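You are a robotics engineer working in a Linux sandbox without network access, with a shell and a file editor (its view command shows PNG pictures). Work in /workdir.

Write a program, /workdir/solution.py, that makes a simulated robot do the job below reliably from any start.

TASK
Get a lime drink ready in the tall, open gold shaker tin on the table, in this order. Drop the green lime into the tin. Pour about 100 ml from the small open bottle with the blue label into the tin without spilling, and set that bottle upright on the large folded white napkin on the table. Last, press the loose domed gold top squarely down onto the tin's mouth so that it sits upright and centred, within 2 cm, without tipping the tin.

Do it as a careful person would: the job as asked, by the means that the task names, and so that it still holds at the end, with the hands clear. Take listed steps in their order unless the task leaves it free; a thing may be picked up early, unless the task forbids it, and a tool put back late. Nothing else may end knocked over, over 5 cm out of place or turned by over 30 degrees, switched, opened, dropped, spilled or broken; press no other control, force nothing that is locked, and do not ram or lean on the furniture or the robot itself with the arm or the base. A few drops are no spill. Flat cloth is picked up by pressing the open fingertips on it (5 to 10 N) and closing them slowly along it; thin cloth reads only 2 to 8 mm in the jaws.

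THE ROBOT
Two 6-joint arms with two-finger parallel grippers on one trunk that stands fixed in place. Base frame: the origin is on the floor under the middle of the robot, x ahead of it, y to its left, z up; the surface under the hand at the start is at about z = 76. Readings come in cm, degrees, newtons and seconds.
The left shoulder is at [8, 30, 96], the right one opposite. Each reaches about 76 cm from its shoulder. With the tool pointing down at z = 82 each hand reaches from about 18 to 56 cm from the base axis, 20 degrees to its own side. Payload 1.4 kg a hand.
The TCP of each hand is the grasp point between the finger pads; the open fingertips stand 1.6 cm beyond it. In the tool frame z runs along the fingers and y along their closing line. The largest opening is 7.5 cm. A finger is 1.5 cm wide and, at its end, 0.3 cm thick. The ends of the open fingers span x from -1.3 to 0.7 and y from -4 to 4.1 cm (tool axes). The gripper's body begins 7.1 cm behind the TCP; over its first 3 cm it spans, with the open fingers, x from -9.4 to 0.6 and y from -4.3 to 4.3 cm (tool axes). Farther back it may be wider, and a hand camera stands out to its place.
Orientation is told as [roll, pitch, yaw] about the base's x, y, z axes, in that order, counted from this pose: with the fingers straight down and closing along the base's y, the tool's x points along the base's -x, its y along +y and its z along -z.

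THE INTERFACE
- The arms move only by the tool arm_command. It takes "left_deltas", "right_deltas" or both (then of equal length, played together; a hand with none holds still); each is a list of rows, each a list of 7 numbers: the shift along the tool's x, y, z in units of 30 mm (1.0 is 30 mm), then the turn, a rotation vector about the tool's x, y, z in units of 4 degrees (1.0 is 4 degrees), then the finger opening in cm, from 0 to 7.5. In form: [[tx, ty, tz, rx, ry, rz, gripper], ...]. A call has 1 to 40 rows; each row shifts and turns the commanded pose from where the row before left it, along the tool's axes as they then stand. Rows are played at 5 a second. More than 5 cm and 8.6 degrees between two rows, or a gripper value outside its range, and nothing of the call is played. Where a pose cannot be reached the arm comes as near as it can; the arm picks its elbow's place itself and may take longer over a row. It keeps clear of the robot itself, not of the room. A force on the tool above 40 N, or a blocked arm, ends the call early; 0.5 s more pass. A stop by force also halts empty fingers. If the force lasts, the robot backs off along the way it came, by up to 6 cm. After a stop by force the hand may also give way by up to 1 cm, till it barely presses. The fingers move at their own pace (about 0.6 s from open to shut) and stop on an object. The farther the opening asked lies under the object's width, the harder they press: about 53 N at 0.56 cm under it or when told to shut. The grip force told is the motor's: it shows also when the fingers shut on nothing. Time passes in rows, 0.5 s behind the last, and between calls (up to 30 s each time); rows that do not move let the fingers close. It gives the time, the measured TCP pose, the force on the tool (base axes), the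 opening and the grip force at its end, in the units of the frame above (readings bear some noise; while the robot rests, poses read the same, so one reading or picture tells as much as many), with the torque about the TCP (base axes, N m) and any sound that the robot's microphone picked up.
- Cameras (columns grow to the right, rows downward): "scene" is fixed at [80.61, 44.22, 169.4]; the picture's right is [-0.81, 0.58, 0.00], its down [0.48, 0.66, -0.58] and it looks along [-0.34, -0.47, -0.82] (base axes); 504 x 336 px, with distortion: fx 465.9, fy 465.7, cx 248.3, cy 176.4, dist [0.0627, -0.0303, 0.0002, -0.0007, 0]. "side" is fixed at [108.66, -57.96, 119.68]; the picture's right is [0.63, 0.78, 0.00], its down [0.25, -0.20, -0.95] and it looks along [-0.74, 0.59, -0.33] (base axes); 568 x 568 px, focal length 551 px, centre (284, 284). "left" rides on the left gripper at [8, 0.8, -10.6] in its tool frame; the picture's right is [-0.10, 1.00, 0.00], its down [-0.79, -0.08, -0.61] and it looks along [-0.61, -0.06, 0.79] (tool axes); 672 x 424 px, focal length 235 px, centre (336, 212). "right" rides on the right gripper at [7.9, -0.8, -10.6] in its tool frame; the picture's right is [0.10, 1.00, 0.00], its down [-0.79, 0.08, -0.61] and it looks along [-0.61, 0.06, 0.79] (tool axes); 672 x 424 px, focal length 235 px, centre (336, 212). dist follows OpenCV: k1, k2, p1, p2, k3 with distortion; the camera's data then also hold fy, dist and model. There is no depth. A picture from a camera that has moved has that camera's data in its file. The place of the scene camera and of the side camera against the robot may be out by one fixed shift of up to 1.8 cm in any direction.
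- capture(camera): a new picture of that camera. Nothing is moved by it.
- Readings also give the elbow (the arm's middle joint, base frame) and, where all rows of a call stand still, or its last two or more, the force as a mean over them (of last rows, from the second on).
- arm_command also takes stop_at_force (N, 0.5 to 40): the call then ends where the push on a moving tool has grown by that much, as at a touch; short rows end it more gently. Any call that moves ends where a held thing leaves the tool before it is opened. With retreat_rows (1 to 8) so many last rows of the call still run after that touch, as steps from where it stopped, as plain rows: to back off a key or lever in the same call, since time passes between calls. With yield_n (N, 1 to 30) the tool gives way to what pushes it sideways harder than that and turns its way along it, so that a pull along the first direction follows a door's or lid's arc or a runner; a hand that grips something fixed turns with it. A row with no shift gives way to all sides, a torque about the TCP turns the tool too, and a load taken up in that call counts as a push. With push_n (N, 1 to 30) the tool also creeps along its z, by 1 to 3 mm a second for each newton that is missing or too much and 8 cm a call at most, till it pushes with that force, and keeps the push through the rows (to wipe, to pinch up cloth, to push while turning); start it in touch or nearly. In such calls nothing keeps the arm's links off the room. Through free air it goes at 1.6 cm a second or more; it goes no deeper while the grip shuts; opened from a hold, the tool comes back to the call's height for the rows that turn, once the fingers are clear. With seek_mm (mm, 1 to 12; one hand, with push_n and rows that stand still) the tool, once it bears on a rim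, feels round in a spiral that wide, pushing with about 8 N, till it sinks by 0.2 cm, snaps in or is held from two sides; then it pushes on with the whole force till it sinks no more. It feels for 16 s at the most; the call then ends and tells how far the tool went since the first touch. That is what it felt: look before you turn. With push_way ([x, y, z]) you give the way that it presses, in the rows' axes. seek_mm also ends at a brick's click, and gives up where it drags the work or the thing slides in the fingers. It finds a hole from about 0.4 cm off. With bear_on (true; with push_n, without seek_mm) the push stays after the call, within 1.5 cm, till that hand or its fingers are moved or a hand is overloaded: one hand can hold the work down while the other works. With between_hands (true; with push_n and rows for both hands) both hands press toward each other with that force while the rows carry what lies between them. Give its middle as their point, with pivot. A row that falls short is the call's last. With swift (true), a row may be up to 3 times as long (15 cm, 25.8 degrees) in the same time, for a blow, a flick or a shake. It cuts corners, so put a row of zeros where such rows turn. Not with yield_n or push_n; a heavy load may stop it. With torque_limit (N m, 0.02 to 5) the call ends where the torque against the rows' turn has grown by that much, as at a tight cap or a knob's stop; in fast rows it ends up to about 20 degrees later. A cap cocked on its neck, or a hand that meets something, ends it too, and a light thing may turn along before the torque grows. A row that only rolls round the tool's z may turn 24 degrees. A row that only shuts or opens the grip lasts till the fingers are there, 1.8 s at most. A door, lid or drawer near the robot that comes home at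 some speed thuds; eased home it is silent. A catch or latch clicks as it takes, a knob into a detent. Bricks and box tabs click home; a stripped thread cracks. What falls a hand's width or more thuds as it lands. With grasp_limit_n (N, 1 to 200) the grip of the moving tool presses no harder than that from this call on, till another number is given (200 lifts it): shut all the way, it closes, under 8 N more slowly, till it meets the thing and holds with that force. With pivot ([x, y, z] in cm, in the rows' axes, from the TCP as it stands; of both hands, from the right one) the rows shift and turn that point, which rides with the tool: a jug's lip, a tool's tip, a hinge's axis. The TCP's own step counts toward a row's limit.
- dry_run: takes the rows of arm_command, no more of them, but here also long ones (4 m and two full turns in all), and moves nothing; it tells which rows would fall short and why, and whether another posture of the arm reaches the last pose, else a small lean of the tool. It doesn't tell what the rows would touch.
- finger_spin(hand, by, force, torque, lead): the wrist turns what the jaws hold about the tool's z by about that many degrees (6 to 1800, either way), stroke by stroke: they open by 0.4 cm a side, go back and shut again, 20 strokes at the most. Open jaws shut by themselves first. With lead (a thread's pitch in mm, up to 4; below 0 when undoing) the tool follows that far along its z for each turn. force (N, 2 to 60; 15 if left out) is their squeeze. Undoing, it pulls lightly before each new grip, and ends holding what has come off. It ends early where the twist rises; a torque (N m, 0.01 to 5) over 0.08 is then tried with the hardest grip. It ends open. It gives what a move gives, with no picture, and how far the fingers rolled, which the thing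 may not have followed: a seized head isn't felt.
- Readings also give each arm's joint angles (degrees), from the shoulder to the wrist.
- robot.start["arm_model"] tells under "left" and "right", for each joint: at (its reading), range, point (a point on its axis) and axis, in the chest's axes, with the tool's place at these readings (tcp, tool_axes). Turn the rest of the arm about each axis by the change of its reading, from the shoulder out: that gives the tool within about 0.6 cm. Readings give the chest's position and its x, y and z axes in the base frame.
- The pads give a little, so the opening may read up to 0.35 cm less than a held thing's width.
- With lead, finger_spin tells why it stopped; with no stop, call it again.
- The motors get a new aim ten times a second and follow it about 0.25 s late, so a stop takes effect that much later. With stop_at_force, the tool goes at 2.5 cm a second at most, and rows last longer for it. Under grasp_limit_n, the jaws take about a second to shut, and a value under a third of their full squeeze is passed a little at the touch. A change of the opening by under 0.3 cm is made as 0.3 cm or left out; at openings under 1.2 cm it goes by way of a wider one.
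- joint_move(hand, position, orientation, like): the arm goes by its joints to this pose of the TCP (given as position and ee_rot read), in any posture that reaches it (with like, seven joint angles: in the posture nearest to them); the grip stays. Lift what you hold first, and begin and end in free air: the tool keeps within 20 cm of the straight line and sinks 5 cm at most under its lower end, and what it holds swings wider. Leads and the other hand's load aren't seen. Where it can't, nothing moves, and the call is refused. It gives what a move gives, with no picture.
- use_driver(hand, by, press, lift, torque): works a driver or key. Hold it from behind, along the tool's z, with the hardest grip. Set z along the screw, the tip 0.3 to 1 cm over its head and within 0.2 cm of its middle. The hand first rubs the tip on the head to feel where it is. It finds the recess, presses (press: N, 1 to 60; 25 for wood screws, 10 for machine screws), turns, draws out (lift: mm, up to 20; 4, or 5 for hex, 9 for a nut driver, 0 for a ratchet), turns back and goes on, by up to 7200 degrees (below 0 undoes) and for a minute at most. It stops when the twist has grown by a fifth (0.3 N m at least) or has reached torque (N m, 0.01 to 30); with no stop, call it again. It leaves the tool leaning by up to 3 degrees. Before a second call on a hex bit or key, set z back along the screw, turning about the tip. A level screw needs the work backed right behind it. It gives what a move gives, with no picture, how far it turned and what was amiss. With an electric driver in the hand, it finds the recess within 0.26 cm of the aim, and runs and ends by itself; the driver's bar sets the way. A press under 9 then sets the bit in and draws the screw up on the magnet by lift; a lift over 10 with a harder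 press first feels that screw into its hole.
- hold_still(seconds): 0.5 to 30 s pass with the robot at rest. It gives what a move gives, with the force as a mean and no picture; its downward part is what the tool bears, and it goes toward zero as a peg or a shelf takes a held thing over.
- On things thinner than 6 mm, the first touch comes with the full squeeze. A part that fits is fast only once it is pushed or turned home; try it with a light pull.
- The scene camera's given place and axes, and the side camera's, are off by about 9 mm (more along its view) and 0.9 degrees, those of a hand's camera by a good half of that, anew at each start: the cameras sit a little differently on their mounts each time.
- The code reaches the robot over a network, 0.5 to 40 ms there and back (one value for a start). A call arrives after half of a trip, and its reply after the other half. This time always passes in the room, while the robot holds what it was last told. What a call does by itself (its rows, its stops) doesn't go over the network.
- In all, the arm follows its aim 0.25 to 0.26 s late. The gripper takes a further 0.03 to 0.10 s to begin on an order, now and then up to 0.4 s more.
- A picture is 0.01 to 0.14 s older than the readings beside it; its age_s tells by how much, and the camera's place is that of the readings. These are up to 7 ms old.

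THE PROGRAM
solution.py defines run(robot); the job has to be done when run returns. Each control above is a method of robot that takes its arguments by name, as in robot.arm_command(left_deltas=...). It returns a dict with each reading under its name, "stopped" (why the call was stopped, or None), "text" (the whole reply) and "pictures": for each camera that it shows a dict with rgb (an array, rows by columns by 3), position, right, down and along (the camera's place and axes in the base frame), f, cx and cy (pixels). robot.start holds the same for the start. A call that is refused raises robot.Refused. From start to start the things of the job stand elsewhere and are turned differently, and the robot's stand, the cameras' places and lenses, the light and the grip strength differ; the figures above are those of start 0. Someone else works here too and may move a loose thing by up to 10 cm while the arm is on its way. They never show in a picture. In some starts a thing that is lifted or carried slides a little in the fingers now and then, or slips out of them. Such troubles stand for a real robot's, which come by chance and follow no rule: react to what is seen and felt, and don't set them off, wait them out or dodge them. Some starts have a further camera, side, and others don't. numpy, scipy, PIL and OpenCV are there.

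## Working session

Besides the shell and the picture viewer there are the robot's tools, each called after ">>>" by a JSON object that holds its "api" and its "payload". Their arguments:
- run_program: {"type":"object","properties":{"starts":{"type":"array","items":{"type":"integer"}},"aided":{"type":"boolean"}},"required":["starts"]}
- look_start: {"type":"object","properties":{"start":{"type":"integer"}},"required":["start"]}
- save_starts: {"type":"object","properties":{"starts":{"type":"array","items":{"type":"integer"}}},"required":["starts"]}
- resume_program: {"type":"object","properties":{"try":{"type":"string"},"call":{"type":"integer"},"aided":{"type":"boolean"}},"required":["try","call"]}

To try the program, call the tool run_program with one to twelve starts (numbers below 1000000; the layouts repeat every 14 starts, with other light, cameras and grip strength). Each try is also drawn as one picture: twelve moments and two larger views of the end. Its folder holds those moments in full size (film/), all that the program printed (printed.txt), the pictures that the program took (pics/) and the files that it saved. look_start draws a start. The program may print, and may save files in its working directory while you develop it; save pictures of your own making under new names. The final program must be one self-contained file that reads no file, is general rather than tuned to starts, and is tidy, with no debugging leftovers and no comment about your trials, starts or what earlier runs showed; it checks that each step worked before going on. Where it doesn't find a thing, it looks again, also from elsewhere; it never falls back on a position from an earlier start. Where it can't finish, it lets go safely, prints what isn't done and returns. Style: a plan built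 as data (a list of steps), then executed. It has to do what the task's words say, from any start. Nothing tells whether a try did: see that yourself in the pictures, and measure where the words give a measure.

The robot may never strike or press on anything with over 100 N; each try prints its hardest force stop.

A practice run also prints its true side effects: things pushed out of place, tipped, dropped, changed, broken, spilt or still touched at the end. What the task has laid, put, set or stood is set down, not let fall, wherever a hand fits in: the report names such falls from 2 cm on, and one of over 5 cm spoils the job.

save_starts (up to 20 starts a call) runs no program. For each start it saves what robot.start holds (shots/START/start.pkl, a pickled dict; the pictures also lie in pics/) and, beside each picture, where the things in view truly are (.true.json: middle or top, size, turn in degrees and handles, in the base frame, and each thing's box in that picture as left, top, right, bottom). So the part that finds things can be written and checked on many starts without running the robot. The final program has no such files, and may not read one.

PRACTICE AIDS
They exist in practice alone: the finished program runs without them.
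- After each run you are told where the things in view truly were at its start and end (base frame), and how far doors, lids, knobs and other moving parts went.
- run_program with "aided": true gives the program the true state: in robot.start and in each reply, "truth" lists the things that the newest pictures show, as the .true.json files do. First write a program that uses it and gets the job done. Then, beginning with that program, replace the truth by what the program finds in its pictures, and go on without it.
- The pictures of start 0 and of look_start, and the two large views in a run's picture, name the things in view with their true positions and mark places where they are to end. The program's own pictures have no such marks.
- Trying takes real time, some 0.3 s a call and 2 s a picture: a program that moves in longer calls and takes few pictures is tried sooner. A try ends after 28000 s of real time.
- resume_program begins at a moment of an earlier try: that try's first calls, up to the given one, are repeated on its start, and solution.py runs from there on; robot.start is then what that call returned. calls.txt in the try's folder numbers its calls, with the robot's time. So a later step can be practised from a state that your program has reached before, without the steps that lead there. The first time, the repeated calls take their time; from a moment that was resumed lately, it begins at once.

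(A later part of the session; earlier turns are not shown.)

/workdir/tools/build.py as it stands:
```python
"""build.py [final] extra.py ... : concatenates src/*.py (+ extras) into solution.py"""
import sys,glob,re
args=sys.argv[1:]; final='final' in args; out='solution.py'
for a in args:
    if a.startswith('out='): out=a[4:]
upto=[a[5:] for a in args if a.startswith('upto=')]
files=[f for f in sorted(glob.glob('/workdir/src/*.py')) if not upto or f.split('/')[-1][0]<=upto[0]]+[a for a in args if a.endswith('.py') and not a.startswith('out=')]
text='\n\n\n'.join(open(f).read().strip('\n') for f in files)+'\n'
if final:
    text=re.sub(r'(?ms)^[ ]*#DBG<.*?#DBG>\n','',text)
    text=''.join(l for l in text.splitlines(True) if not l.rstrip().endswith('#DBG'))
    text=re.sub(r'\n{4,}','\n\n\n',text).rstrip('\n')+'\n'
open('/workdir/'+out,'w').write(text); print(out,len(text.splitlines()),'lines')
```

```bash
cd /workdir && for s in 101 107; do echo "=== $s"; grep -v "^   lower\|  tilt" runs/042_start$s/say.txt | cut -c1-200 | awk '/gripped top/{f=1} f' | head -48; done; cat dev/dbg.py
```

```text
=== 101
[247.5] gripped top 4.49 off centre [ 0.3  -0.07 -0.07] square -0.01
[247.5] !! ['stopped in row 9 (left hand): the held thing left the tool; the commanded pose is now the measured one']
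[250.2] TROUBLE press the top onto the tin stopped in row 9 (left hand): the held thing left the tool; the commanded pose is now the measured one
[252.6] let go top [50.1  22.33 83.15] 0.5 ([49.8, 22.2, 80.6], 0, [76.0, 85.3])
[259.8]     found top [49.2 22.  76. ] 1.0
[259.8] look 65 l tin[-0.3 -0.2 -0. ] top[-0.2 -0.1  0.1] | nap 0.28/0.82 nap 0.28/0.82 nap 0.37/0.69 nap 0.20/0.56 nap 0.16/0.47 fal 0.50/0.50 fal 0.31/0.57 fal 0.15/0.15 top 0.20/0.20 top 0.26/0.38
[259.8] look 66 r tin[-0.3 -0.2 -0. ] nap[ 0.1 -0.1 -0.1] top[-0.3 -0.1  0.1] | fal 0.45/0.45 fal 0.35/0.35 fal 0.31/0.31
[268.0] look 67 l tin[-0.3 -0.2 -0. ] nap[ 0.1 -0.1 -0.1] top[-0.3 -0.1  0.1] | fal 0.47/0.47 fal 0.14/0.14 fal 0.33/0.33
[275.1] look 68 r tin[-0.3 -0.2 -0. ] nap[ 0.1 -0.1 -0.1] top[-0.3 -0.1  0.1] | fal 0.45/0.47 fal 0.38/0.53 fal 0.65/0.70
[282.0] look 69 l tin[-0.3 -0.2 -0. ] top[-0.3 -0.1  0.1] | nap 0.25/0.81 nap 0.25/0.83 nap 0.24/0.80 nap 0.25/0.83 nap 0.21/0.46 fal 0.24/0.55 fal 0.38/0.47 fal 0.25/0.37
[289.1] look 70 r tin[-0.3 -0.2 -0. ] nap[ 0.1 -0.1 -0.1] top[-0.3 -0.1  0.1] | fal 0.35/0.35 fal 0.22/0.44 fal 0.18/0.43
[294.0] find top Counter({'tin': 6, 'top': 6, 'napkin': 4})
[297.1] look 71 l tin[-0.3 -0.2 -0. ] top[-0.3 -0.1  0.1] | nap 0.27/0.93 nap 0.25/0.89 nap 0.26/0.39 nap 0.13/0.42
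[297.1] grasp top left -10 40 [-0.88  0.16  0.45]
[301.4]     found top [40.33 24.13 76.  ] 0.71
[301.4] look 72 l tin[-0.3 -0.2 -0. ] nap[ 0.1 -0.1 -0.1] top[-0.4 -0.   0.1] | top 0.15/0.15 top 0.25/0.25 top 0.25/0.25
[301.4] look 73 r tin[-0.3 -0.2 -0. ] nap[ 0.1 -0.1 -0.1] top[-0.4 -0.   0.1] | 
[301.4] TROUBLE press the top onto the tin the top is no longer where it was
[308.4] look 74 l top[-0.3  0.   0.1] | tin 0.31/0.69 tin 0.31/0.69 tin 0.31/0.69 nap 0.27/0.82 nap 0.32/0.86 nap 0.33/0.87 nap 0.32/0.86 nap 0.32/0.86
[308.4] grasp top left -45 40 [-0.63  0.63  0.45]
[312.5] look 75 l tin[-0.3 -0.2 -0. ] top[-0.3  0.   0.1] | nap 0.15/0.56
[312.5] look 76 r tin[-0.3 -0.2 -0. ] nap[ 0.1 -0.1 -0.1] top[-0.3  0.   0.1] | 
[315.8] look 77 l tin[-0.3 -0.2 -0. ] top[-0.3  0.   0.1] | nap 0.17/0.55
[315.8] look 78 r tin[-0.3 -0.2 -0. ] nap[ 0.1 -0.1 -0.1] top[-0.3  0.   0.1] | 
[319.2] look 79 l tin[-0.3 -0.2 -0. ] top[-0.3  0.   0.1] | nap 0.15/0.50 nap 0.11/0.33
[319.2] look 80 r tin[-0.3 -0.2 -0. ] nap[ 0.1 -0.1 -0.1] top[-0.3  0.   0.1] | 
[322.3] look 81 l tin[-0.3 -0.2 -0. ] top[-0.3  0.   0.1] | nap 0.16/0.57 nap 0.07/0.25
[322.3] look 82 r tin[-0.3 -0.2 -0. ] nap[ 0.1 -0.1 -0.1] top[-0.3  0.   0.1] | 
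[329.7] look 83 l tin[-0.3 -0.2 -0. ] top[-0.3  0.   0.1] | nap 0.16/0.59
[329.7] look 84 r tin[-0.3 -0.2 -0. ] nap[ 0.1 -0.1 -0.1] top[-0.3  0.   0.1] | 
[333.1] gripped top 4.49 off centre [ 0.   -0.08 -0.09] square 0.15
[336.2] look 85 l tin[-0.3 -0.1 -0. ] top[-0.2  0.1  0.2]/2:2 | 
[339.9] look 86 r tin[-0.3 -0.1 -0. ] nap[ 0.2 -0.1 -0.1] bot[ 0.1 -0.   0.1] top[-0.2  0.2  0.1]/2:2 | bot 0.67/0.67 bot 0.67/0.67 bot 0.72/0.72 bot 0.71/0.71
[350.1] look 87 l top[-0.2 -0.1  0.2]/1:1 | nap 0.25/0.89
[350.1] look 88 r tin[-0.3 -0.1 -0. ] nap[ 0.1 -0.1 -0.1] | 
[354.0] look 89 r nap[ 0.1 -0.1 -0.1] top[-0.2 -0.1  0.2]/1:1 | tin 0.33/0.73 tin 0.37/0.80 tin 0.36/0.78 tin 0.39/0.85 top 0.46/0.67 top 0.45/0.65 bot 0.39/0.59
[361.3] look 90 l top[0.  0.1 0.2]/8:8 | 
[361.3] look 91 r tin[-0.3 -0.1 -0. ] nap[ 0.1 -0.1 -0.1] top[0.  0.  0.2]/8:8 | top 0.38/0.61 top 0.38/0.61 bot 0.37/0.55
[361.3] top over tin -1 [ 0.31 -0.39  4.35] 8.2256569442661 ([51.0, -0.1, 98.1], 8, [92.7, 103.5]) ([51.5, 0.0, 83.1], 0, [76.0, 90.2])
[368.4] look 92 l top[-0.   0.   0.2]/8:8 | 
[368.4] look 93 r tin[-0.3 -0.1 -0. ] nap[ 0.1 -0.1 -0.1] | top 0.17/0.35 top 0.25/0.48 bot 0.43/0.63
[368.4] top over tin -1 [ 0.34 -0.34  2.44] 7.844019298888846 ([51.1, -0.1, 96.2], 8, [90.8, 101.6]) ([51.5, 0.0, 83.1], 0, [76.0, 90.2])
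[373.2] top over tin -1 [ 0.37 -0.35  1.07] 8.041045482254445 ([51.1, -0.1, 94.9], 8, [89.4, 100.3]) ([51.5, 0.0, 83.1], 0, [76.0, 90.2])
[379.4] top over tin -1 [-0.44  0.36  0.64] 7.236875600833983 ([50.4, 0.7, 94.4], 7, [89.0, 99.7]) ([51.2, 0.1, 83.2], 2, [75.9, 90.5])
[388.9] look 94 l top[-0.1 -0.2  0.1] | nap 0.25/0.66 nap 0.22/0.55
[388.9] look 95 r nap[ 0.1 -0.1 -0.1] | tin 0.09/0.26 bot 0.40/0.59
[388.9] top loose [ 0.07 -0.1  -0.06] 0.8809503598778003 ([51.4, 0.0, 93.8], 0, [89.2, 98.4])
[393.3] top pressed [0.   0.   2.35] 6.8014855837596135 [-1.8, 1.7, 3.2]
=== 107
[266.6] gripped top 4.45 off centre [ 0.02 -0.   -0.04] square 0.01
[266.6] !! ['stopped in row 10 (left hand): the held thing left the tool; the commanded pose is now the measured one']
[269.5] TROUBLE press the top onto the tin stopped in row 10 (left hand): the held thing left the tool; the commanded pose is now the measured one
[271.9] let go top [62.24 14.21 84.28] 0.2 ([60.6, 15.1, 80.6], 0, [76.0, 85.3])
[279.4]     found top [60.4 14.8 76. ] 1.0
[279.4] look 67 l tin[-0.   0.1  0. ] nap[ 0.2  0.  -0.1] top[0.1 0.1 0.1] | fal 0.47/0.47 fal 0.22/0.22 fal 0.33/0.33 top 0.26/0.26 top 0.30/0.30
[279.4] look 68 r tin[-0.   0.1  0. ] nap[ 0.2  0.  -0.1] | fal 0.31/0.46 fal 0.20/0.34 fal 0.14/0.39 top 0.17/0.47 top 0.17/0.47 top 0.17/0.47
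[288.0] look 69 l tin[-0.   0.1  0. ] nap[ 0.2  0.  -0.1] top[0.  0.1 0.1] | fal 0.38/0.38 fal 0.33/0.33 fal 0.20/0.20
[295.0] look 70 r tin[-0.   0.1  0. ] nap[ 0.2  0.  -0.1] | fal 0.21/0.73 top 0.28/0.71 top 0.26/0.70 top 0.26/0.70 top 0.11/0.29
[301.8] look 71 l tin[-0.   0.1  0. ] top[0.  0.1 0.1] | nap 0.34/0.63 nap 0.28/0.41 fal 0.40/0.40 fal 0.26/0.44 fal 0.28/0.28
[308.1] look 72 r tin[-0.   0.1  0. ] nap[ 0.2  0.  -0.1] top[0.  0.1 0.1] | fal 0.38/0.51 fal 0.22/0.73 fal 0.28/0.47 top 0.43/0.62 top 0.47/0.68 top 0.47/0.68 top 0.11/0.11 bot 0.27/0.31
[311.9] find top Counter({'tin': 6, 'napkin': 5, 'top': 4})
[315.5] look 73 l tin[0.  0.1 0. ] nap[ 0.2  0.  -0.1] top[0.  0.1 0.1] | 
[315.5] grasp top left -15 32 [-0.91  0.25  0.33]
[320.2]     found top [65.81 20.44 76.  ] 0.85
[320.2] look 74 l tin[0.  0.1 0. ] nap[ 0.2  0.  -0.1] top[0.2 0.2 0.1] | nap 0.30/0.45 top 0.08/0.08 top 0.10/0.10 top 0.17/0.20 bot 0.27/0.50
[320.2] look 75 r tin[0.  0.1 0. ] nap[ 0.2  0.  -0.1] | top 0.25/0.41 top 0.25/0.41 top 0.25/0.41 top 0.22/0.26
[320.2] TROUBLE press the top onto the tin the top is no longer where it was
[328.9] look 76 l tin[0.  0.1 0. ] nap[ 0.2  0.  -0.1] top[0.1 0.2 0.1] | tin 0.73/0.73 tin 0.73/0.73
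[328.9] grasp top left -5 32 [-0.94  0.08  0.33]
[333.9] look 77 l tin[0.  0.1 0. ] nap[ 0.2  0.  -0.1] top[0.2 0.1 0.1] | nap 0.27/0.45 bot 0.17/0.31
[333.9] look 78 r tin[0.  0.1 0. ] nap[ 0.2  0.  -0.1] | top 0.25/0.41 top 0.25/0.41 top 0.25/0.41
[337.4] look 79 l tin[0.  0.1 0. ] nap[ 0.2  0.  -0.1] top[0.1 0.2 0.1] | nap 0.32/0.44 bot 0.38/0.53
[337.4] look 80 r tin[0.  0.1 0. ] nap[ 0.2  0.  -0.1] | top 0.25/0.39 top 0.25/0.39 top 0.25/0.39 top 0.22/0.25
[340.7] look 81 l tin[0.  0.1 0. ] nap[ 0.2  0.  -0.1] bot[0.3 0.1 0. ] top[0.1 0.2 0.1] | nap 0.24/0.27 bot 0.70/0.70 bot 0.71/0.71
[340.7] look 82 r tin[0.  0.1 0. ] nap[ 0.2  0.  -0.1] | top 0.25/0.50 top 0.25/0.50 top 0.25/0.48 top 0.22/0.29
[343.4] look 83 l tin[0.  0.1 0. ] nap[ 0.2  0.  -0.1] bot[0.3 0.1 0.1] top[0.1 0.2 0.1] | nap 0.28/0.32 bot 0.61/0.61 bot 0.60/0.60 bot 0.38/0.38
[343.4] look 84 r tin[0.  0.1 0. ] nap[ 0.2  0.1 -0.1] | top 0.25/0.57 top 0.25/0.57 top 0.25/0.54 top 0.20/0.23
[347.3] look 85 l nap[ 0.2  0.1 -0.1] bot[0.3 0.1 0.1] top[0.1 0.2 0.1] | nap 0.36/0.41 bot 0.74/0.74
[347.3] look 86 r tin[0.  0.1 0. ] nap[ 0.2  0.1 -0.1] | top 0.25/0.52 top 0.25/0.52 top 0.25/0.52 top 0.22/0.26
[350.4] gripped top 4.55 off centre [ 0.11 -0.01 -0.06] square 0.21
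[353.6] look 87 l nap[ 0.2  0.1 -0.1] bot[0.3 0.1 0.1] top[0.1 0.2 0.1]/2:2 | 
[357.2] look 88 r tin[0.  0.1 0. ] nap[ 0.2  0.1 -0.1] top[0.  0.3 0.2]/2:2 | tin 0.74/0.74 tin 0.74/0.74 top 0.51/0.68 top 0.49/0.65 bot 0.33/0.57 bot 0.30/0.52 bot 0.36/0.59 bot 0.19/0.27
[367.0] look 89 l top[0.1 0.  0.2]/1:1 | nap 0.30/0.73 nap 0.29/1.00
[367.0] look 90 r tin[0.  0.1 0. ] nap[ 0.2  0.1 -0.1] | top 0.18/0.53 top 0.16/0.50
[370.9] look 91 r tin[0.  0.1 0. ] nap[ 0.2  0.1 -0.1] top[0.1 0.  0.2]/1:1 | bot 0.37/0.41
[375.8] look 92 l top[0.1 0.  0.3]/8:8 | top 0.60/0.73
[375.8] look 93 r tin[0.  0.1 0. ] nap[ 0.2  0.1 -0.1] top[0.1 0.  0.3]/8:8 | top 0.38/0.71 top 0.40/0.70 bot 0.35/0.39
[375.8] top over tin -1 [ 0.37 -0.25  4.13] 7.936478410824235 ([54.7, -2.7, 97.8], 8, [92.6, 103.0]) ([54.9, -2.9, 83.1], 0, [76.0, 90.2])
[382.8] look 94 l top[0.1 0.1 0.2]/8:8 | top 0.49/0.70 top 0.51/0.72
[382.8] look 95 r tin[0.  0.1 0. ] nap[ 0.2  0.1 -0.1] | top 0.29/0.65 top 0.29/0.65 bot 0.37/0.41
[382.8] top over tin -1 [ 0.41 -0.19  2.33] 8.051470250405211 ([54.7, -2.7, 96.1], 8, [90.9, 101.3]) ([54.9, -2.9, 83.1], 0, [76.0, 90.2])
[387.6] top over tin -1 [ 0.44 -0.29  0.94] 8.050897780660659 ([54.7, -2.8, 94.7], 8, [89.5, 99.9]) ([54.9, -2.9, 83.1], 0, [76.0, 90.2])
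[393.8] top over tin -1 [-0.44  0.3   0.54] 7.064273376992074 ([53.9, -2.2, 94.2], 7, [89.1, 99.4]) ([54.6, -2.7, 83.2], 2, [75.9, 90.4])
[404.3] look 96 l top[0.2 0.1 0.2] | nap 0.12/0.24 nap 0.10/0.24
[404.3] look 97 r nap[ 0.2  0.  -0.1] | bot 0.44/0.49
[404.3] top loose [0.04 0.05 0.01] 1.004275873462683 ([54.8, -2.9, 93.8], 0, [89.2, 98.4])
[408.6] top pressed [0.   0.   1.99] 8.038199556012714 [-2.4, 2.2, 1.3]
NAME={'fallen top':'shaker top','tin':'cocktail shaker','top':'shaker top','lime':'lime','napkin':'folded napkin','bottle':'soda water bottle'}
np.set_printoptions(precision=2, suppress=True, linewidth=250)
def true_things(truth):
    o={}
    for k,nm in NAME.items():
        for t in truth or []:
            if t['name']==nm: o[k]=Thing(k,pose(turned(Z*t['yaw']),[*t['centre'][:2],76.]))
    return o
def overlay(view,rgb,things):
    im=np.ascontiguousarray(rgb[:,:,::-1]).astype(np.uint8)
    for t in things:
        seen=np.linalg.inv(view.camera)@t.pose(); P,n=view.lines(t.kind,seen)
        for u in view.pixels(moved(seen,P)).clip(-999,999): cv2.circle(im,tuple(np.round(u).astype(int).tolist()),0,(0,0,255),-1)
    return im
class Debug:
    def __init__(s): s.data=[]; s.n=0; s.tag=''; s.job=None; s.last=None; s.quiet=False
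    def begin(s,job):
        s.job=job; rig=job.rig; robot=rig.robot
        class Spy:
            start=robot.start; Refused=robot.Refused
            def __getattr__(_,name):
                def call(**kw):
                    r=getattr(robot,name)(**kw)
                    if name=='capture': s.last=r
                    extra=[l for l in r['text'].splitlines() if 'sound' in l or 'heard' in l or 'stopped' in l or 'microph' in l]
                    if extra: s.say('!!',extra)
                    return r
                return call
        rig.robot=Spy()
    def say(s,*a):
        if s.job:
            with open('say.txt','a') as f: print('[%5.1f]'%s.job.rig.reading['time_s'],*a,file=f)
    def move(s,rig,arm,path):
        s.data.append(('move',arm.hand,np.array(path)[-6:],arm.joints,arm.inverse(arm.command),arm.load.copy(),arm.sag(arm.joints)))
        if np.abs(arm.joints-arm.target).max()>2.5: s.say('LAG',arm.hand,arm.joints-arm.target)
    def truth(s,job,kind):
        for t in job.rig.reading.get('truth') or []:
            if t['name']==NAME[kind]: return (t['centre'],t['tilt'],t['foot_top_z'])
    def record(s,scene,arm):
        rig=scene.rig
        s.data.append(('look',dict(n=s.n,hand=arm.hand,tag=s.tag,pic=dict(s.last['pictures'][arm.hand]),truth=s.last.get('truth'),joints={h:a.joints for h,a in rig.arms.items()},opening={h:a.opening for h,a in rig.arms.items()},errors={h:a.errors for h,a in rig.arms.items()},things={k:(t.place,t.holder and t.holder.hand) for k,t in scene.things.items()},spread=scene.spread.copy(),time=rig.reading['time_s'])))
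    def look(s,scene,view,arm,seen):
        if not s.job: return
        s.n+=1; s.record(scene,arm); tr={t['name']:t for t in s.last.get('truth') or []}; txt=[]
        for k,t in scene.things.items():
            if k in seen:
                T=t.pose(); c=moved(T,Z*SHAPES[k].height/2)
                txt.append(k[:3]+(str(np.round(c-tr[NAME[k]]['centre'],1)) if NAME[k] in tr else str(np.round(c,1)))+('/%.0f:%s'%(lean_of(T),tr[NAME[k]]['tilt'] if NAME[k] in tr else '') if t.holder else ''))
        s.say('look',s.n,arm.hand[0],' '.join(txt),'|',' '.join('%s %.2f/%.2f'%(x.kind[:3],x.support,x.match) for x in scene.tried if x and (x.kind not in seen or x.match<0.75)))
        cv2.imwrite('v%03d.jpg'%s.n,overlay(view,s.last['pictures'][arm.hand]['rgb'],scene.things.values()),[1,92])
    def look_only(s,job,arm):
        pic=job.rig.robot.capture(camera=arm.hand)['pictures'][arm.hand]; s.n+=1; s.record(job.scene,arm)
        cv2.imwrite('v%03d.jpg'%s.n,overlay(View(pic,arm,job.arms),pic['rgb'],job.things.values()),[1,92])
    def end(s):
        pickle.dump(dict(start={k:v for k,v in s.job.rig.robot.start.items()},data=s.data),open('log.pkl','wb'))
DEBUG=Debug()
```

```bash
cd /workdir && rm -rf src_bak4 && cp -r src src_bak4 && python3 tools/build.py final && python3 -m pyflakes solution.py 2>&1 | head; grep -n -i "debug\|dbg\|truth\|pickle\|open(\|start [0-9]\|trial" solution.py; awk 'length>125{print FILENAME": "FNR": "length}' solution.py; cat src/b_arm.py src/c_things.py
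```

```text
solution.py 1804 lines
python3.13: No module named pyflakes
solution.py: 808: 126
solution.py: 1179: 127
solution.py: 1181: 126
# ---------------------------------------------------------------------------------------------- the arms

FULL_OPENING = 7.5
FINGERTIPS = np.array([0.0, 0.0, 1.6])
JOINT_STIFFNESS = np.array([80.0, 80.0, 80.0, 10.0, 10.0, 10.0])      # N m per radian
HOME = np.array([20.0, 0.0, 80.0, 85.0, 0.0, 0.0])
# Likely size of an arm's errors: six joint offsets, its foot's tilt and shift, its camera's turn and shift.
ARM_DOUBT = np.array([0.6, 0.5, 0.6, 3.0, 2.0, 2.0] + [0.2, 0.2, 0.01] + [0.35] * 3 + [0.4] * 3 + [0.5] * 3)


def camera_pose(picture):
    u, _, v = np.linalg.svd(np.array([picture["right"], picture["down"], picture["along"]], float).T)
    return pose(u @ v, picture["position"])


def read_pose(reading, hand):
    turn = Rotation.from_euler("xyz", reading[hand + "_ee_rot"], degrees=True).as_matrix()
    return pose(turn @ aimed(0, 90), reading[hand + "_position"])


class Arm:
    """One arm's geometry, the errors found in it, and what it holds.

    Joint values are base swing, shoulder, elbow, wrist pitch, wrist yaw and roll, as the motors read them.
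    """

    def __init__(self, hand, start):
        model = start["arm_model"][hand]
        points = np.array(model["point"]) + start["chest position"]
        foot, shoulder, elbow, wrist = points[[0, 1, 3, 4]]
        tool = read_pose(start, hand)
        self.hand = hand
        self.inward = -np.sign(foot[1])
        self.foot = np.array([foot[0], foot[1], shoulder[2]])
        self.shoulder = np.linalg.norm((shoulder - foot)[:2])
        self.upper, self.fore = np.linalg.norm(elbow - shoulder), np.linalg.norm(wrist - elbow)
        bend = np.degrees(np.arccos(unit(elbow - shoulder) @ unit(wrist - elbow)))
        self.crook = model["at"][3] - bend
        self.link = 7.4
        self.tcp = np.array([4.42, 0.0, 16.6])
        ranges = np.array(model["range"])[[1, 3, 4, 5, 6]] - np.array([0, 0, 0, 90, 0])[:, None]
        self.limits = np.vstack([[-100, 100], ranges])
        self.limits[2, 0] = self.crook + 10
        self.rated_mount = np.linalg.inv(tool) @ camera_pose(start["pictures"][hand])
        self.rest = self.inverse(tool)
        self.home = HOME * [self.inward, 1, 1, 1, 1, 1]
        self.set_errors(np.zeros(len(ARM_DOUBT)))
        self.command = tool                 # the pose that the motors were last told
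        self.target = self.rest             # the joint values that this was meant to give
        self.joints = self.rest             # the joint values last read
        self.trim = np.zeros(6)             # what is added to a target against friction and sag
        self.load = np.zeros(3)             # the force that the tool is expected to bear ...
        self.load_point = np.zeros(3)       # ... at this point of the tool
        self.grip = self.opening = FULL_OPENING
        self.held = None
        self.width = 0.0                    # of what is held, where it was gripped
        self.slipped = False                # whether that has slid far in the fingers, or out of them
        self.tint = None                    # the table's colour in this arm's camera

    def chain(self, joints):
        """Tool poses, joint axes and points on the axes of an arm without errors."""
        swing, shoulder, elbow, pitch, yaw, roll = np.radians(np.moveaxis(joints, -1, 0))[..., None]
        out = np.cos(swing) * X + np.sin(swing) * Y
        across = np.cos(swing) * Y - np.sin(swing) * X

        def leaning(angle):
            return np.sin(angle) * out + np.cos(angle) * Z

        at_shoulder = self.foot + self.shoulder * out
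        at_elbow = at_shoulder + self.upper * leaning(shoulder)
        at_pitch = at_elbow + self.fore * leaning(shoulder + elbow - np.radians(self.crook))
        ahead, under = leaning(shoulder + elbow + pitch), leaning(shoulder + elbow + pitch + np.pi / 2)
        at_yaw = at_pitch + self.link * ahead
        along = np.cos(yaw) * ahead + np.sin(yaw) * across
        side = np.cos(yaw) * across - np.sin(yaw) * ahead
        tool = np.zeros(out.shape[:-1] + (4, 4))
        tool[..., :3, :3] = np.stack([np.cos(roll) * under + np.sin(roll) * side,
                                      np.cos(roll) * side - np.sin(roll) * under, along], -1)
        tool[..., :3, 3] = at_yaw + tool[..., :3, :3] @ self.tcp
        tool[..., 3, 3] = 1
        axes = np.stack([Z + 0 * out, across, across, across, -under, along], -2)
        points = np.stack([self.foot + 0 * out, at_shoulder, at_elbow, at_pitch, at_yaw, at_yaw], -2)
        return tool, axes, points

    def inverse(self, tool):
        """Joint values for tool poses of an arm without errors; NaN out of reach."""
        def dot(a, b):
            return (a * b).sum(-1)

        along = tool[..., :3, 2]
        at_yaw = tool[..., :3, 3] - tool[..., :3, :3] @ self.tcp - self.foot
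        out = unit(at_yaw * [1, 1, 0])
        across = np.cross(Z, out)
        ahead = unit(along - dot(along, across)[..., None] * across)
        wrist = at_yaw - self.link * ahead - self.shoulder * out
        cosine = (dot(wrist, wrist) - self.upper ** 2 - self.fore ** 2) / (2 * self.upper * self.fore)
        bend = np.arccos(np.where(np.abs(cosine) <= 1, cosine, np.nan))
        shoulder = (np.arctan2(dot(wrist, out), wrist[..., 2])
                    - np.arctan2(self.fore * np.sin(bend), self.upper + self.fore * np.cos(bend)))
        elbow = bend + np.radians(self.crook)
        pitch = (np.arctan2(dot(ahead, out), ahead[..., 2]) - shoulder - elbow + np.pi) % (2 * np.pi) - np.pi
        under = np.cross(across, ahead)
        roll = np.arctan2(dot(tool[..., :3, 0], np.cross(along, under)), dot(tool[..., :3, 0], under))
        return np.degrees(np.stack([np.arctan2(out[..., 1], out[..., 0]), shoulder, elbow, pitch,
                                    np.arcsin(np.clip(dot(along, across), -1, 1)), roll], -1))

    def set_errors(self, errors):
        """The joint offsets are counted so that they turn the tool at its rest pose without shifting it."""
        self.errors = errors
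        drift = (self.chain(self.rest + errors[:6])[0] - self.chain(self.rest)[0])[:3, 3]
        self.stand = shifted(nudge(errors[6:12], self.foot), -drift)
        self.mount = nudge(errors[12:], FINGERTIPS) @ self.rated_mount

    def tool(self, joints=None):
        """Where the tool truly is at these joint values, by default at the present ones."""
        return self.stand @ self.chain((self.joints if joints is None else joints) + self.errors[:6])[0]

    def solve(self, tool):
        """The joint values at which the tool truly has these poses."""
        return self.inverse(np.linalg.inv(self.stand) @ tool) - self.errors[:6]

    def slopes(self, frame):
        """How a frame that rides with the camera would move with each of the errors."""
        tool, axes, points = self.chain(self.joints + self.errors[:6])
        rest, rest_axes, rest_points = self.chain(self.rest + self.errors[:6])
        drift = np.radians(np.cross(rest_axes, rest[:3, 3] - rest_points)) @ frame[:3, :3]
        return np.vstack([turning(axes, moved(self.stand, points), frame) - np.c_[np.zeros((6, 3)), drift],
                          nudging(pose(place=self.foot), frame),
                          nudging(self.stand @ tool @ pose(place=FINGERTIPS), frame)])

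    def sag(self, joints):
        """How far the soft joints give way under the expected load."""
        tool, axes, points = self.chain(joints)
        lever = (tool[..., :3, :3] @ self.load_point + tool[..., :3, 3])[..., None, :] - points
        return np.degrees((np.cross(lever, self.load) * axes).sum(-1) / 100 / JOINT_STIFFNESS)

    def slack(self, joints):
        """The least room that any joint has left to its limit; very low out of reach."""
        room = np.minimum(joints - self.limits[:, 0], self.limits[:, 1] - joints).min(-1)
        return np.nan_to_num(room, nan=-90.0)

    def from_upper_arm(self, joints, points):
        """How far points are from the upper arm's axis, for each set of joint values."""
        ends = moved(self.stand, self.chain(joints + self.errors[:6])[2][..., None, 1:3, :])
        offsets, along = points - ends[..., 0, :], unit(ends[..., 1, :] - ends[..., 0, :])
        return np.linalg.norm(offsets - along * (offsets * along).sum(-1, keepdims=True).clip(0, self.upper), axis=-1)

    def looking(self, eye, spot, roll=0.0):
        """The tool pose that has the camera at a place, and a spot in the free part of its picture."""
        sight = np.asarray(spot, float) - eye
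        turn = aimed(heading(sight), np.degrees(np.arcsin(-unit(sight)[2]))) @ turned(Z * roll) @ turned(Y * 20)
        return pose(turn, eye - turn @ self.mount[:3, 3])


# ---------------------------------------------------------------------------------------------- the things

def lathed(*profile):
    """Points on the rings (radius, height) of a turned body."""
    around = np.exp(2j * np.pi * np.arange(48) / 48)
    return np.vstack([np.c_[r * around.real, r * around.imag, np.full(48, z)] for r, z in profile])


@dataclass(frozen=True, eq=False)
class Shape:
    """A kind of thing, standing on the origin."""
    parts: tuple            # clouds of points whose convex hulls make it up
    drums: tuple            # (radius, height) of upright cylinders that enclose it
    twist: float = 0.0      # how well, if at all, its outline shows how it is turned about its axis
    rings: tuple = ()       # for glass, (radius, height, faintness) of the lines that show within its outline

    @property
    def height(self):
        return max(part[:, 2].max() for part in self.parts)


LABEL = (2.4, 7.4)          # heights of the edges of the bottle's label, which goes half way round
BALL = lathed(*[(np.sin(a), 1 - np.cos(a)) for a in np.linspace(0.05, np.pi - 0.05, 17)])
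TOP = (lathed((4.0, 0), (4.0, 0.9)),
       lathed((4.24, 0.9), (4.26, 1.1), (4.08, 2.2), (3.76, 3.25), (3.15, 4.35), (2.5, 5.15), (2.0, 5.7)),
       lathed((2.25, 5.7), (2.25, 8.65), (2.05, 9.0), (1.2, 9.26), (0.1, 9.33)))
LYING = pose(turned(Y * 104.5), (-4.07, 0, 4.45))       # the top on its side, with its cap toward x
TOPS = ("fallen top", "top")
SHAPES = {
    "tin": Shape((lathed((2.95, 0), (3.06, 0.15), (3.08, 0.8), (4.17, 14.1), (4.13, 14.2)),), ((4.2, 14.2),)),
    "top": Shape(TOP, ((4.3, 3.3), (3.5, 5.0), (2.3, 9.3))),
    "fallen top": Shape(tuple(moved(LYING, part) for part in TOP), ((5.6, 8.4),), twist=2.0),
    "lime": Shape((BALL * [2.9, 2.4, 2.3],), ((2.9, 4.6),), twist=15.0),
    "bottle": Shape((lathed((2.68, 0.1), (2.68, 9.6), (2.35, 10.7), (1.45, 12.8)), lathed((1.18, 12.8), (1.18, 16.2))),
                    ((2.7, 11.5), (1.6, 16.2)),
                    rings=((1.15, 16.25, 2), (1.15, 13.1, 2), (2.7, LABEL[1], 3), (2.7, LABEL[0], 4), (2.6, 0.8, 3))),
    "napkin": Shape((np.array(list(itertools.product((-8.2, 8.2), (-8.2, 8.2), (0, 0.4)))),), (), twist=1.0),
}


@dataclass(eq=False)
class Thing:
    """A thing for as long as it stays in one place: in the base frame, or in the tool frame of its holder."""
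    kind: str
    place: np.ndarray
    holder: Arm = None
    lost: bool = False      # it was last known here, but has to be looked for

    def pose(self):
        return self.holder.tool() @ self.place if self.holder else self.place

    def on_tin(self):
        return self.kind == "top" and not self.holder and self.place[2, 3] > TABLE_Z + 8


LINK_BALLS = 8              # so many balls fill the forearm and the wrist


def gripper_balls(opening):
    """Balls (x, y, z, radius) in the tool frame that fill the hand and its camera."""
    finger = [(-0.3, -0.1, 0.8, 0.9), (-0.7, 0.0, -1.3, 1.4), (-1.0, 0.4, -3.7, 1.7), (-3.7, 0.2, -4.2, 1.8),
              (-0.3, 1.5, -6.0, 1.3), (-3.0, 0.8, -6.2, 1.8), (-5.6, 0.3, -6.2, 1.8), (-8.2, 0.0, -6.0, 1.8)]
    fingers = [(x, side * (opening / 2 + y), z, r) for side in (-1, 1) for x, y, z, r in finger]
    plate = [(x, y, -8.4, 1.8) for x in (-1.0, -4.4, -7.8) for y in (-2.7, 0, 2.7)]
    motors = [(-4.4, 0, z, 3.2) for z in (-11, -14, -17)]
    camera = [(1.0, 0, -13.0, 1.5), (4.5, 0, -12.5, 1.6), (8.8, 0, -11.7, 2.1)]
    return np.array(fingers + plate + motors + camera)


def arm_balls(arm, joints, opening=None, bare=False):
    """Middles and radii of balls that fill the hand, unless bare what it holds, and the arm up to its elbow."""
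    balls = gripper_balls(arm.opening if opening is None else opening)
    if arm.held and not bare:
        fill = [(0, 0, z, r) for r, height in SHAPES[arm.held.kind].drums
                for z in np.linspace(min(r, height / 2), max(height - r, height / 2), 4)]
        balls = np.vstack([balls, np.c_[moved(arm.held.place, np.array(fill)[:, :3]), np.array(fill)[:, 3]]])
    tool, axes, points = arm.chain(joints + arm.errors[:6])
    hand = balls[:, :3] @ np.swapaxes(tool[..., :3, :3], -1, -2) + tool[..., None, :3, 3]
    elbow, pitch, yaw = (points[..., k, :] for k in (2, 3, 4))
    links = [elbow + (pitch - elbow) * k for k in np.linspace(0, 1, LINK_BALLS - 2)]
    links += [yaw + axes[..., 4, :] * 6.5, (pitch + yaw) / 2 + axes[..., 4, :] * 5]
    middles = np.concatenate([hand, np.stack(links, -2)], -2)
    return moved(arm.stand, middles), np.r_[balls[:, 3], np.full(LINK_BALLS, 4.0)]
```

```bash
cd /workdir && cat src/d_vision.py src/e_soda.py
```

```text
# ---------------------------------------------------------------------------------------------- seeing

WORK_AREA = ((24.0, 88.0), (-48.0, 48.0))
GLASS_RANGE = 50.0      # from farther off the bottle's lines are too fine to go by
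FAINT_EDGE = 0.012      # change of log colour per pixel that half counts as an edge
EDGE_DOUBT = 0.3        # pixels by which blur may move a whole outline in or out


def sample(image, pixels):
    """Values of a picture between its pixels."""
    flat = pixels.reshape(-1, 2).astype(np.float32)
    padded = np.resize(flat, (len(flat) // 512 + 1, 512, 2))
    values = cv2.remap(image, padded, None, cv2.INTER_LINEAR, borderMode=cv2.BORDER_REPLICATE)
    return values.reshape(-1, *image.shape[2:])[:len(flat)].reshape(pixels.shape[:-1] + image.shape[2:])


def ramp(values, low, high):
    return np.clip((values - low) / (high - low), 0, 1)


@dataclass
class Sighting:
    """What one picture tells of a thing's pose: a quadratic cost around the pose that was fitted."""
    kind: str
    seen: np.ndarray        # in the camera's frame
    curvature: np.ndarray
    slope: np.ndarray
    support: float          # the share of the outline that the picture bears out
    match: float            # the same, of that part of the outline which nothing hides


class View:
    """A picture of a hand's camera, and the search for known shapes in it."""

    def __init__(self, picture, arm, arms):
        self.camera = arm.tool() @ arm.mount
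        self.focus, self.centre = picture["f"], np.array([picture["cx"], picture["cy"]]) - 0.5
        self.colour = cv2.GaussianBlur(picture["rgb"].astype(np.float32), (0, 0), 0.7)
        self.size = np.array(self.colour.shape[1::-1])
        self.arm_depth = self.depth_of_arms(arms)
        self.depth = self.arm_depth
        logs = np.log(self.colour + 8)
        if arm.tint is None:
            arm.tint = self.table_tint(logs)
        red, green, blue = np.moveaxis(logs - arm.tint, -1, 0)
        warm, greenish = (red + green) / 2 - blue, cv2.GaussianBlur(green - red, (0, 0), 0.8)
        plain = 1 - ramp(warm, 0.2, 0.4)
        gold = (1 - plain) * ramp(greenish, 0.08, 0.0)
        self.cue = {"tin": gold, "top": gold, "fallen top": gold, "lime": (1 - plain) * ramp(greenish, -0.04, 0.06),
                    "napkin": 2.5 * green + 2 * plain * warm, "bottle": 14 * plain * greenish.clip(0, 0.12),
                    "label": blue - red, "soda": cv2.GaussianBlur(green - 0.39 * red - 0.61 * blue, (0, 0), 0.6)}
        layers = np.dstack([(red + green + blue) / 3, 2 * (red - green), 1.2 * (blue - green)]).astype(np.float32)
        across, down = (cv2.Sobel(layers, -1, *way, scale=1 / 8) for way in ((1, 0), (0, 1)))
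        grain = np.dstack([(across ** 2 - down ** 2).sum(2), (2 * across * down).sum(2)])
        self.grain = [cv2.GaussianBlur(grain, (0, 0), blur) for blur in (0.6, 1.0, 1.5)]

    def depth_of_arms(self, arms):
        """For a coarse grid of pixels, how far off an arm blocks the view."""
        grid = np.stack(np.meshgrid(*[np.arange(2, size, 4) for size in self.size]), -1)
        rays = unit(np.dstack([(grid - self.centre) / self.focus, np.ones(grid.shape[:2])])).astype(np.float32)
        depth = np.full(grid.shape[:2], np.inf, np.float32)
        for arm in arms:
            middles, radii = arm_balls(arm, arm.joints, bare=True)
            for middle, radius in zip(moved(np.linalg.inv(self.camera), middles), radii):
                distance = np.linalg.norm(middle)
                if distance > radius + 3.5:
                    depth[(rays @ middle > np.sqrt(distance ** 2 - radius ** 2)) & (depth > distance)] = distance
        return depth

    def table_tint(self, logs):
        """The table's colour in this camera, by which all colours are judged."""
        spots = np.array(list(itertools.product(range(35, 70), range(-35, 35), [TABLE_Z])))
        spots = moved(np.linalg.inv(self.camera), spots)
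        return np.median(sample(logs, self.pixels(spots[self.shows(spots)])), 0)

    def pixels(self, points):
        return points[..., :2] / np.maximum(points[..., 2:], 0.1) * self.focus + self.centre

    def shows(self, points):
        """Whether points in the camera's frame are in the picture with nothing known before them."""
        pixels = self.pixels(points)
        cells = np.clip(pixels, 0, self.size - 1).astype(int) // 4
        inside = ((pixels > 4) & (pixels < self.size - 5)).all(-1) & (points[..., 2] > 1)
        return inside & (np.linalg.norm(points, axis=-1) < self.depth[cells[..., 1], cells[..., 0]])

    def hide_behind(self, things, kind):
        """Take account of the things that may cover one of this kind, or blend with it."""
        self.depth = self.arm_depth.copy()
        for thing in things:
            if thing.kind in (kind, "napkin") or {thing.kind, kind} == set(TOPS):
                continue
            seen = np.linalg.inv(self.camera) @ thing.pose()
            alike = self.cue[thing.kind] is self.cue[kind]
            cover = np.zeros(self.depth.shape, np.uint8)
            for part in SHAPES[thing.kind].parts:
                points = moved(seen, part)
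                pixels = self.pixels(points[points[:, 2] > 1]).clip(-2000, 2000)
                if len(pixels) > 2:
                    cv2.fillConvexPoly(cover, cv2.convexHull((pixels / 4).astype(np.int32)), 1)
            distance = 0 if alike else np.linalg.norm(moved(seen, Z * SHAPES[thing.kind].height / 2))
            covered = cv2.dilate(cover, np.ones((3, 3))) > 0
            self.depth[covered] = np.minimum(self.depth[covered], distance)

    def outline(self, parts, seen, count=100):
        """Points of a shape that lie on its outline in the picture, and the outward directions there."""
        hulls = []
        for part in parts:
            points = moved(seen, part)
            part, points = part[points[:, 2] > 1], points[points[:, 2] > 1]
            if len(part) > 2:
                ring = cv2.convexHull(self.pixels(points).astype(np.float32), returnPoints=False)[:, 0]
                hulls.append((part[ring], self.pixels(points[ring])))
        sides = [np.roll(corners, -1, 0) - corners for _, corners in hulls]
        outward = [unit(side[:, ::-1] * [1, -1]) for side in sides]
        steps = [np.linalg.norm(np.roll(corners, -1, 0) - corners, axis=1) + 1e-9 for corners, _ in hulls]
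        spacing = sum(step.sum() for step in steps) / count
        found = [np.zeros((0, 5))]
        for number, (corners, _) in enumerate(hulls):
            ends = np.r_[0, np.cumsum(steps[number])]
            along = np.arange(spacing / 2, ends[-1], spacing)
            side = np.searchsorted(ends, along) - 1
            share = ((along - ends[side]) / steps[number][side])[:, None]
            points = corners[side] * (1 - share) + np.roll(corners, -1, 0)[side] * share
            beyond = self.pixels(moved(seen, points)) + 1.5 * outward[number][side]
            free = np.ones(len(points), bool)
            for (_, polygon), normals in zip(hulls, outward):
                free &= (beyond @ normals.T - (polygon * normals).sum(1)).max(1) > 1.0
            found.append(np.c_[points, outward[number][side]][free])
        found = np.vstack(found)
        return found[:, :3], found[:, 3:]

    def lines(self, kind, seen):
        """The outline of a thing, and the rings that show through glass."""
        found = [self.outline(SHAPES[kind].parts, seen)]
        for radius, height, faintness in SHAPES[kind].rings:
            points = lathed((radius, height))[::faintness]
            along = self.pixels(moved(seen, points + 0.01 * np.cross(Z, points))) - self.pixels(moved(seen, points))
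            found.append((points, unit(along[:, ::-1] * [1, -1])))
        return [np.vstack(part) for part in zip(*found)]

    def line_evidence(self, pixels, normals, blur=0):
        """From -1 to 1: whether there are lines or edges of any colour across these directions."""
        grain = sample(self.grain[blur], pixels)
        x, y = normals[..., 0], normals[..., 1]
        return (grain[..., 0] * (x * x - y * y) + grain[..., 1] * 2 * x * y) / (
            np.hypot(grain[..., 0], grain[..., 1]) + FAINT_EDGE ** 2)

    def sweep(self, kind, seen, spread):
        """The pose within a spread at which a glass thing's lines agree best with the picture."""
        draws = np.random.default_rng(0).standard_normal((2000, 6)) @ np.linalg.cholesky(spread).T
        cost = np.linalg.inv(spread)
        best = np.zeros((1, 6))
        for width, blur, count in ((1.0, 2, 2000), (0.25, 1, 1000), (0.1, 0, 600)):
            points, normals = self.lines(kind, seen @ nudge(best[0]))
            changes = np.resize(best, (count, 6)) + width * draws[:count] * np.linspace(0.1, 1.2, count)[:, None]
            turns = Rotation.from_rotvec(changes[:, :3], degrees=True).as_matrix()
            placed = moved(seen, points @ np.swapaxes(turns, 1, 2) + changes[:, None, 3:])
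            shown = self.shows(placed)
            evidence = (self.line_evidence(self.pixels(placed), normals, blur) * shown).sum(1)
            oddness = (changes @ cost * changes).sum(1)
            scores = evidence / (shown.sum(1) + 0.2 * len(points)) - 0.002 * oddness - 0.02 * np.minimum(oddness / 2, 1)
            best = changes[np.argsort(-scores)[:count // 100]]
        return seen @ nudge(best[0])

    def shows_label(self, seen):
        """Whether some stretch of the bottle's wall is blue where the label should be."""
        points = moved(seen, lathed(*[(2.6, height) for height in np.linspace(LABEL[0] + 0.6, LABEL[1] - 0.6, 5)]))
        shown = self.shows(points)
        blue = shown * ramp(sample(self.cue["label"], self.pixels(points)), 0.05, 0.18)
        blue, shown = (uniform_filter1d(values.reshape(5, -1).mean(0), 20, mode="wrap") for values in (blue, shown))
        return (blue / (shown + 0.05)).max() > 0.3

    def contrast(self, kind, points, normals, margin):
        """For sets of outline points: how much more the inside looks like the thing than the outside does."""
        pixels, step = self.pixels(points), normals * (margin * self.focus / np.maximum(points[..., 2:], 5))
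        cue, shown = self.cue[kind], self.shows(points)
        rise = np.clip(sample(cue, pixels - step) - sample(cue, pixels + step), -1, 1)
        return (rise * shown).sum(-1) / (shown.sum(-1) + 0.25 * shown.shape[-1] + 1e-9)

    def search(self, kind, area):
        """The likeliest places for a thing on a stretch of the table, the best first."""
        shape, from_base = SHAPES[kind], np.linalg.inv(self.camera)
        parts = shape.parts[:1] if kind == "bottle" else shape.parts
        offsets = np.array(list(itertools.product(np.arange(-3.6, 4, 0.8), np.arange(-3.6, 4, 0.8), [0])))
        turns = {"napkin": range(0, 90, 10), "lime": range(0, 180, 45), "fallen top": range(0, 360, 24)}.get(kind, [0])
        found = []
        for x, y in itertools.product(*[np.arange(low + 4, high, 8) for low, high in area]):
            middle = moved(from_base, [x, y, TABLE_Z + shape.height / 2])
            if middle[2] < 5 or (np.abs(self.pixels(middle) - self.centre) > 0.6 * self.size).any():
                continue
            for turn in turns:
                place = pose(turned(Z * turn), (x, y, TABLE_Z))
                points, normals = self.outline(parts, from_base @ place, 48)
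                points = moved(from_base @ place, points) + (offsets @ from_base[:3, :3].T)[:, None]
                scores = self.contrast(kind, points, normals, 1.2 if kind == "napkin" else 0.7)
                found.append((scores.max(), shifted(place, offsets[scores.argmax()])))
        best = []
        for score, place in sorted(found, key=lambda entry: -entry[0]):
            if score > 0.2 and all(np.linalg.norm(place[:3, 3] - other[:3, 3]) > 4 for other in best):
                best.append(place)
        return best[:3]

    def edges(self, kind, pixels, normals, reach):
        """How far along each normal the thing's edge lies, and whether there is one."""
        steps = np.arange(-reach - 2, reach + 2.1, 0.5)
        if SHAPES[kind].rings:
            evidence = self.line_evidence(pixels[:, None] + normals[:, None] * steps[:, None], normals[:, None]).clip(0)
            weights = evidence ** 4 * np.exp(-0.5 * (steps / reach) ** 2) + 1e-9
            return weights @ steps / weights.sum(1), evidence[:, np.abs(steps) < 1].max(1) > 0.4
        cue = sample(self.cue[kind], pixels[:, None] + normals[:, None] * steps[:, None])
        fall, steps = cue[:, :-6] - cue[:, 6:], steps[3:-3]
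        best = (fall.clip(None, 1.2) * np.exp(-0.4 * (steps / reach) ** 2)).argmax(1)
        offsets = steps[best]
        for _ in range(2):
            across = offsets[:, None] + np.arange(-3, 3.1, 0.25)
            colours = sample(self.colour, pixels[:, None] + normals[:, None] * across[..., None])
            colours = colours - colours[:, -5:-2].mean(1, keepdims=True)
            inside = colours[:, 2:5].mean(1, keepdims=True)
            share = (colours * inside).sum(-1) / ((inside ** 2).sum(-1) + 1e-6)
            offsets = offsets + share[:, 4:-4].clip(0, 1).sum(1) * 0.25 - 2.125
        return offsets, fall[np.arange(len(best)), best] > 0.25

    def fit(self, kind, start, spread, reaches):
        """Fit a shape to the picture, from a pose in the base frame with so much spread (a covariance).

        Each round looks for edges within one of the reaches, which are in pixels.
        """
        first = seen = np.linalg.inv(self.camera) @ start
        if SHAPES[kind].rings:
            seen, reaches = self.sweep(kind, seen, spread), (2, 2, 2)
        for reach in reaches:
            points, normals = self.lines(kind, seen)
            placed = moved(seen, points)
            shown = self.shows(placed)
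            if shown.sum() < 0.25 * len(points) + 1:
                return None
            points, normals, placed = points[shown], normals[shown], placed[shown]
            offsets, found = self.edges(kind, self.pixels(placed), normals, reach)
            rise = np.c_[normals, -(normals * placed[:, :2]).sum(1) / placed[:, 2]] * self.focus / placed[:, 2:]
            rise = rise @ seen[:3, :3]
            slopes = np.c_[np.radians(np.cross(points, rise)), rise, np.ones(len(points))]
            noise, change = max(0.4, reach / 5), np.zeros(7)
            prior = np.linalg.inv(block_diag(spread, EDGE_DOUBT ** 2))
            drift = np.r_[change_between(first, seen), 0]
            for scale in (reach, 2 * noise, 1.5 * noise):
                misses = offsets - slopes @ change
                weights = 0.15 * found / noise ** 2 / (1 + (misses / scale) ** 2) ** 2
                curvature, slope = slopes.T * weights @ slopes, -slopes.T @ (weights * offsets)
                change = np.linalg.solve(curvature + prior, -slope - prior @ drift)
            last, seen = seen, seen @ nudge(change[:6])
        fitting = (found & (np.abs(offsets - slopes @ change) < max(1.0, 0.09 * self.focus / placed[:, 2].mean()))).sum()
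        flaws = np.diag(np.r_[0.2, 0.2, SHAPES[kind].twist, 0.02, 0.02, 0.02, EDGE_DOUBT] ** 2)
        if SHAPES[kind].rings:
            if np.linalg.norm(moved(last, 8 * Z)) > GLASS_RANGE or not self.shows_label(last):
                return None
            fitting = 1.45 * self.line_evidence(self.pixels(placed), normals).sum()
            away = last[:3, 3] @ last[:3, :3]
            flaws[3:6, 3:6] += np.outer(away, away) * 0.03 ** 2 + np.eye(3) * 0.08 ** 2
        soften = np.linalg.inv(np.eye(7) + curvature @ flaws)
        return Sighting(kind, last, (soften @ curvature)[:6, :6], (soften @ slope)[:6],
                        fitting / len(shown), fitting / shown.sum())
# ---------------------------------------------------------------------------------------------- the soda

SLICE = 0.05
HEIGHTS = np.arange(0.8, SHAPES["bottle"].height, SLICE)
BORE = np.interp(HEIGHTS, (9.4, 10.0, 10.7, 12.8, 13.1), (2.55, 2.43, 2.15, 1.25, 1.0))      # the bottle's inner radius
VOLUMES = np.cumsum(np.pi * BORE ** 2) * SLICE                                             # ml up to each height
HEAD = 0.3              # how far the soda stands above the lip when it has stopped running


def kept_at(tilt):
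    """The ml that stay in the bottle at a tilt."""
    sine, cosine = np.sin(np.radians(tilt)), np.cos(np.radians(tilt))
    chord = np.clip((BORE[-1] - ((SHAPES["bottle"].height - HEIGHTS) * cosine + HEAD) / sine) / BORE, -1, 1)
    return (BORE ** 2 * (np.arccos(chord) - chord * np.sqrt(1 - chord ** 2))).sum() * SLICE


def tilt_keeping(amount):
    tilts = np.arange(100.0, 60.0, -0.5)
    return np.interp(amount, [kept_at(tilt) for tilt in tilts], tilts)


def rings_seen(view, place, angles):
    """Points (height by angle from the near side) inside the bottle's wall, their pixels and outward normals."""
    seen = np.linalg.inv(view.camera) @ place
    around = np.radians(heading(np.linalg.inv(seen)[:3, 3]) + angles)
    points = np.stack([np.outer(BORE, np.cos(around)), np.outer(BORE, np.sin(around)), np.outer(HEIGHTS, around * 0 + 1)], -1)
    pixels = view.pixels(moved(seen, points))
    normals = unit(np.gradient(pixels, axis=1)[..., ::-1] * [1, -1])
    normals *= np.sign((normals * (pixels - pixels.mean(1, keepdims=True))).sum(-1, keepdims=True))
    return view.shows(moved(seen, points)), pixels, normals


def surface_evidence(view, place):
    """For each height: how much a picture from above shows the soda's surface there, as a greenish disc."""
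    angles = np.arange(0, 360, 7.5)
    shown, pixels, normals = rings_seen(view, place, angles)
    weights = shown * np.cos(np.radians(angles)) ** 2
    inside, outside = (sample(view.cue["soda"], pixels + reach * normals) for reach in (-1.7, 1.7))
    evidence = view.line_evidence(pixels, normals) + 1.5 * np.clip((inside - outside) / 0.07, -1, 1)
    return (evidence * weights).sum(1) / (weights.sum(1) + 4) - 0.3 * np.exp(-((HEIGHTS - LABEL[1]) / 0.3) ** 2)


def waterline_evidence(view, place):
    """For each height: how much a close picture from the side shows a level line there, beside the label."""
    _, pixels, normals = rings_seen(view, place, np.arange(-60, 61, 4))
    under_edge = np.abs(HEIGHTS - LABEL[1] + 0.35) < 0.16
    bare = sample(view.cue["label"], pixels[under_edge]).mean(0) < 0.15
    return view.line_evidence(pixels, normals) @ bare / (bare.sum() + 2)


def amount_shown(evidence, lowest, highest, least):
    """The ml at the best level between two heights; None if there is too little evidence for any."""
    evidence = np.where((HEIGHTS > lowest) & (HEIGHTS < highest), evidence, -1)
    return VOLUMES[evidence.argmax()] if evidence.max() > least else None
```

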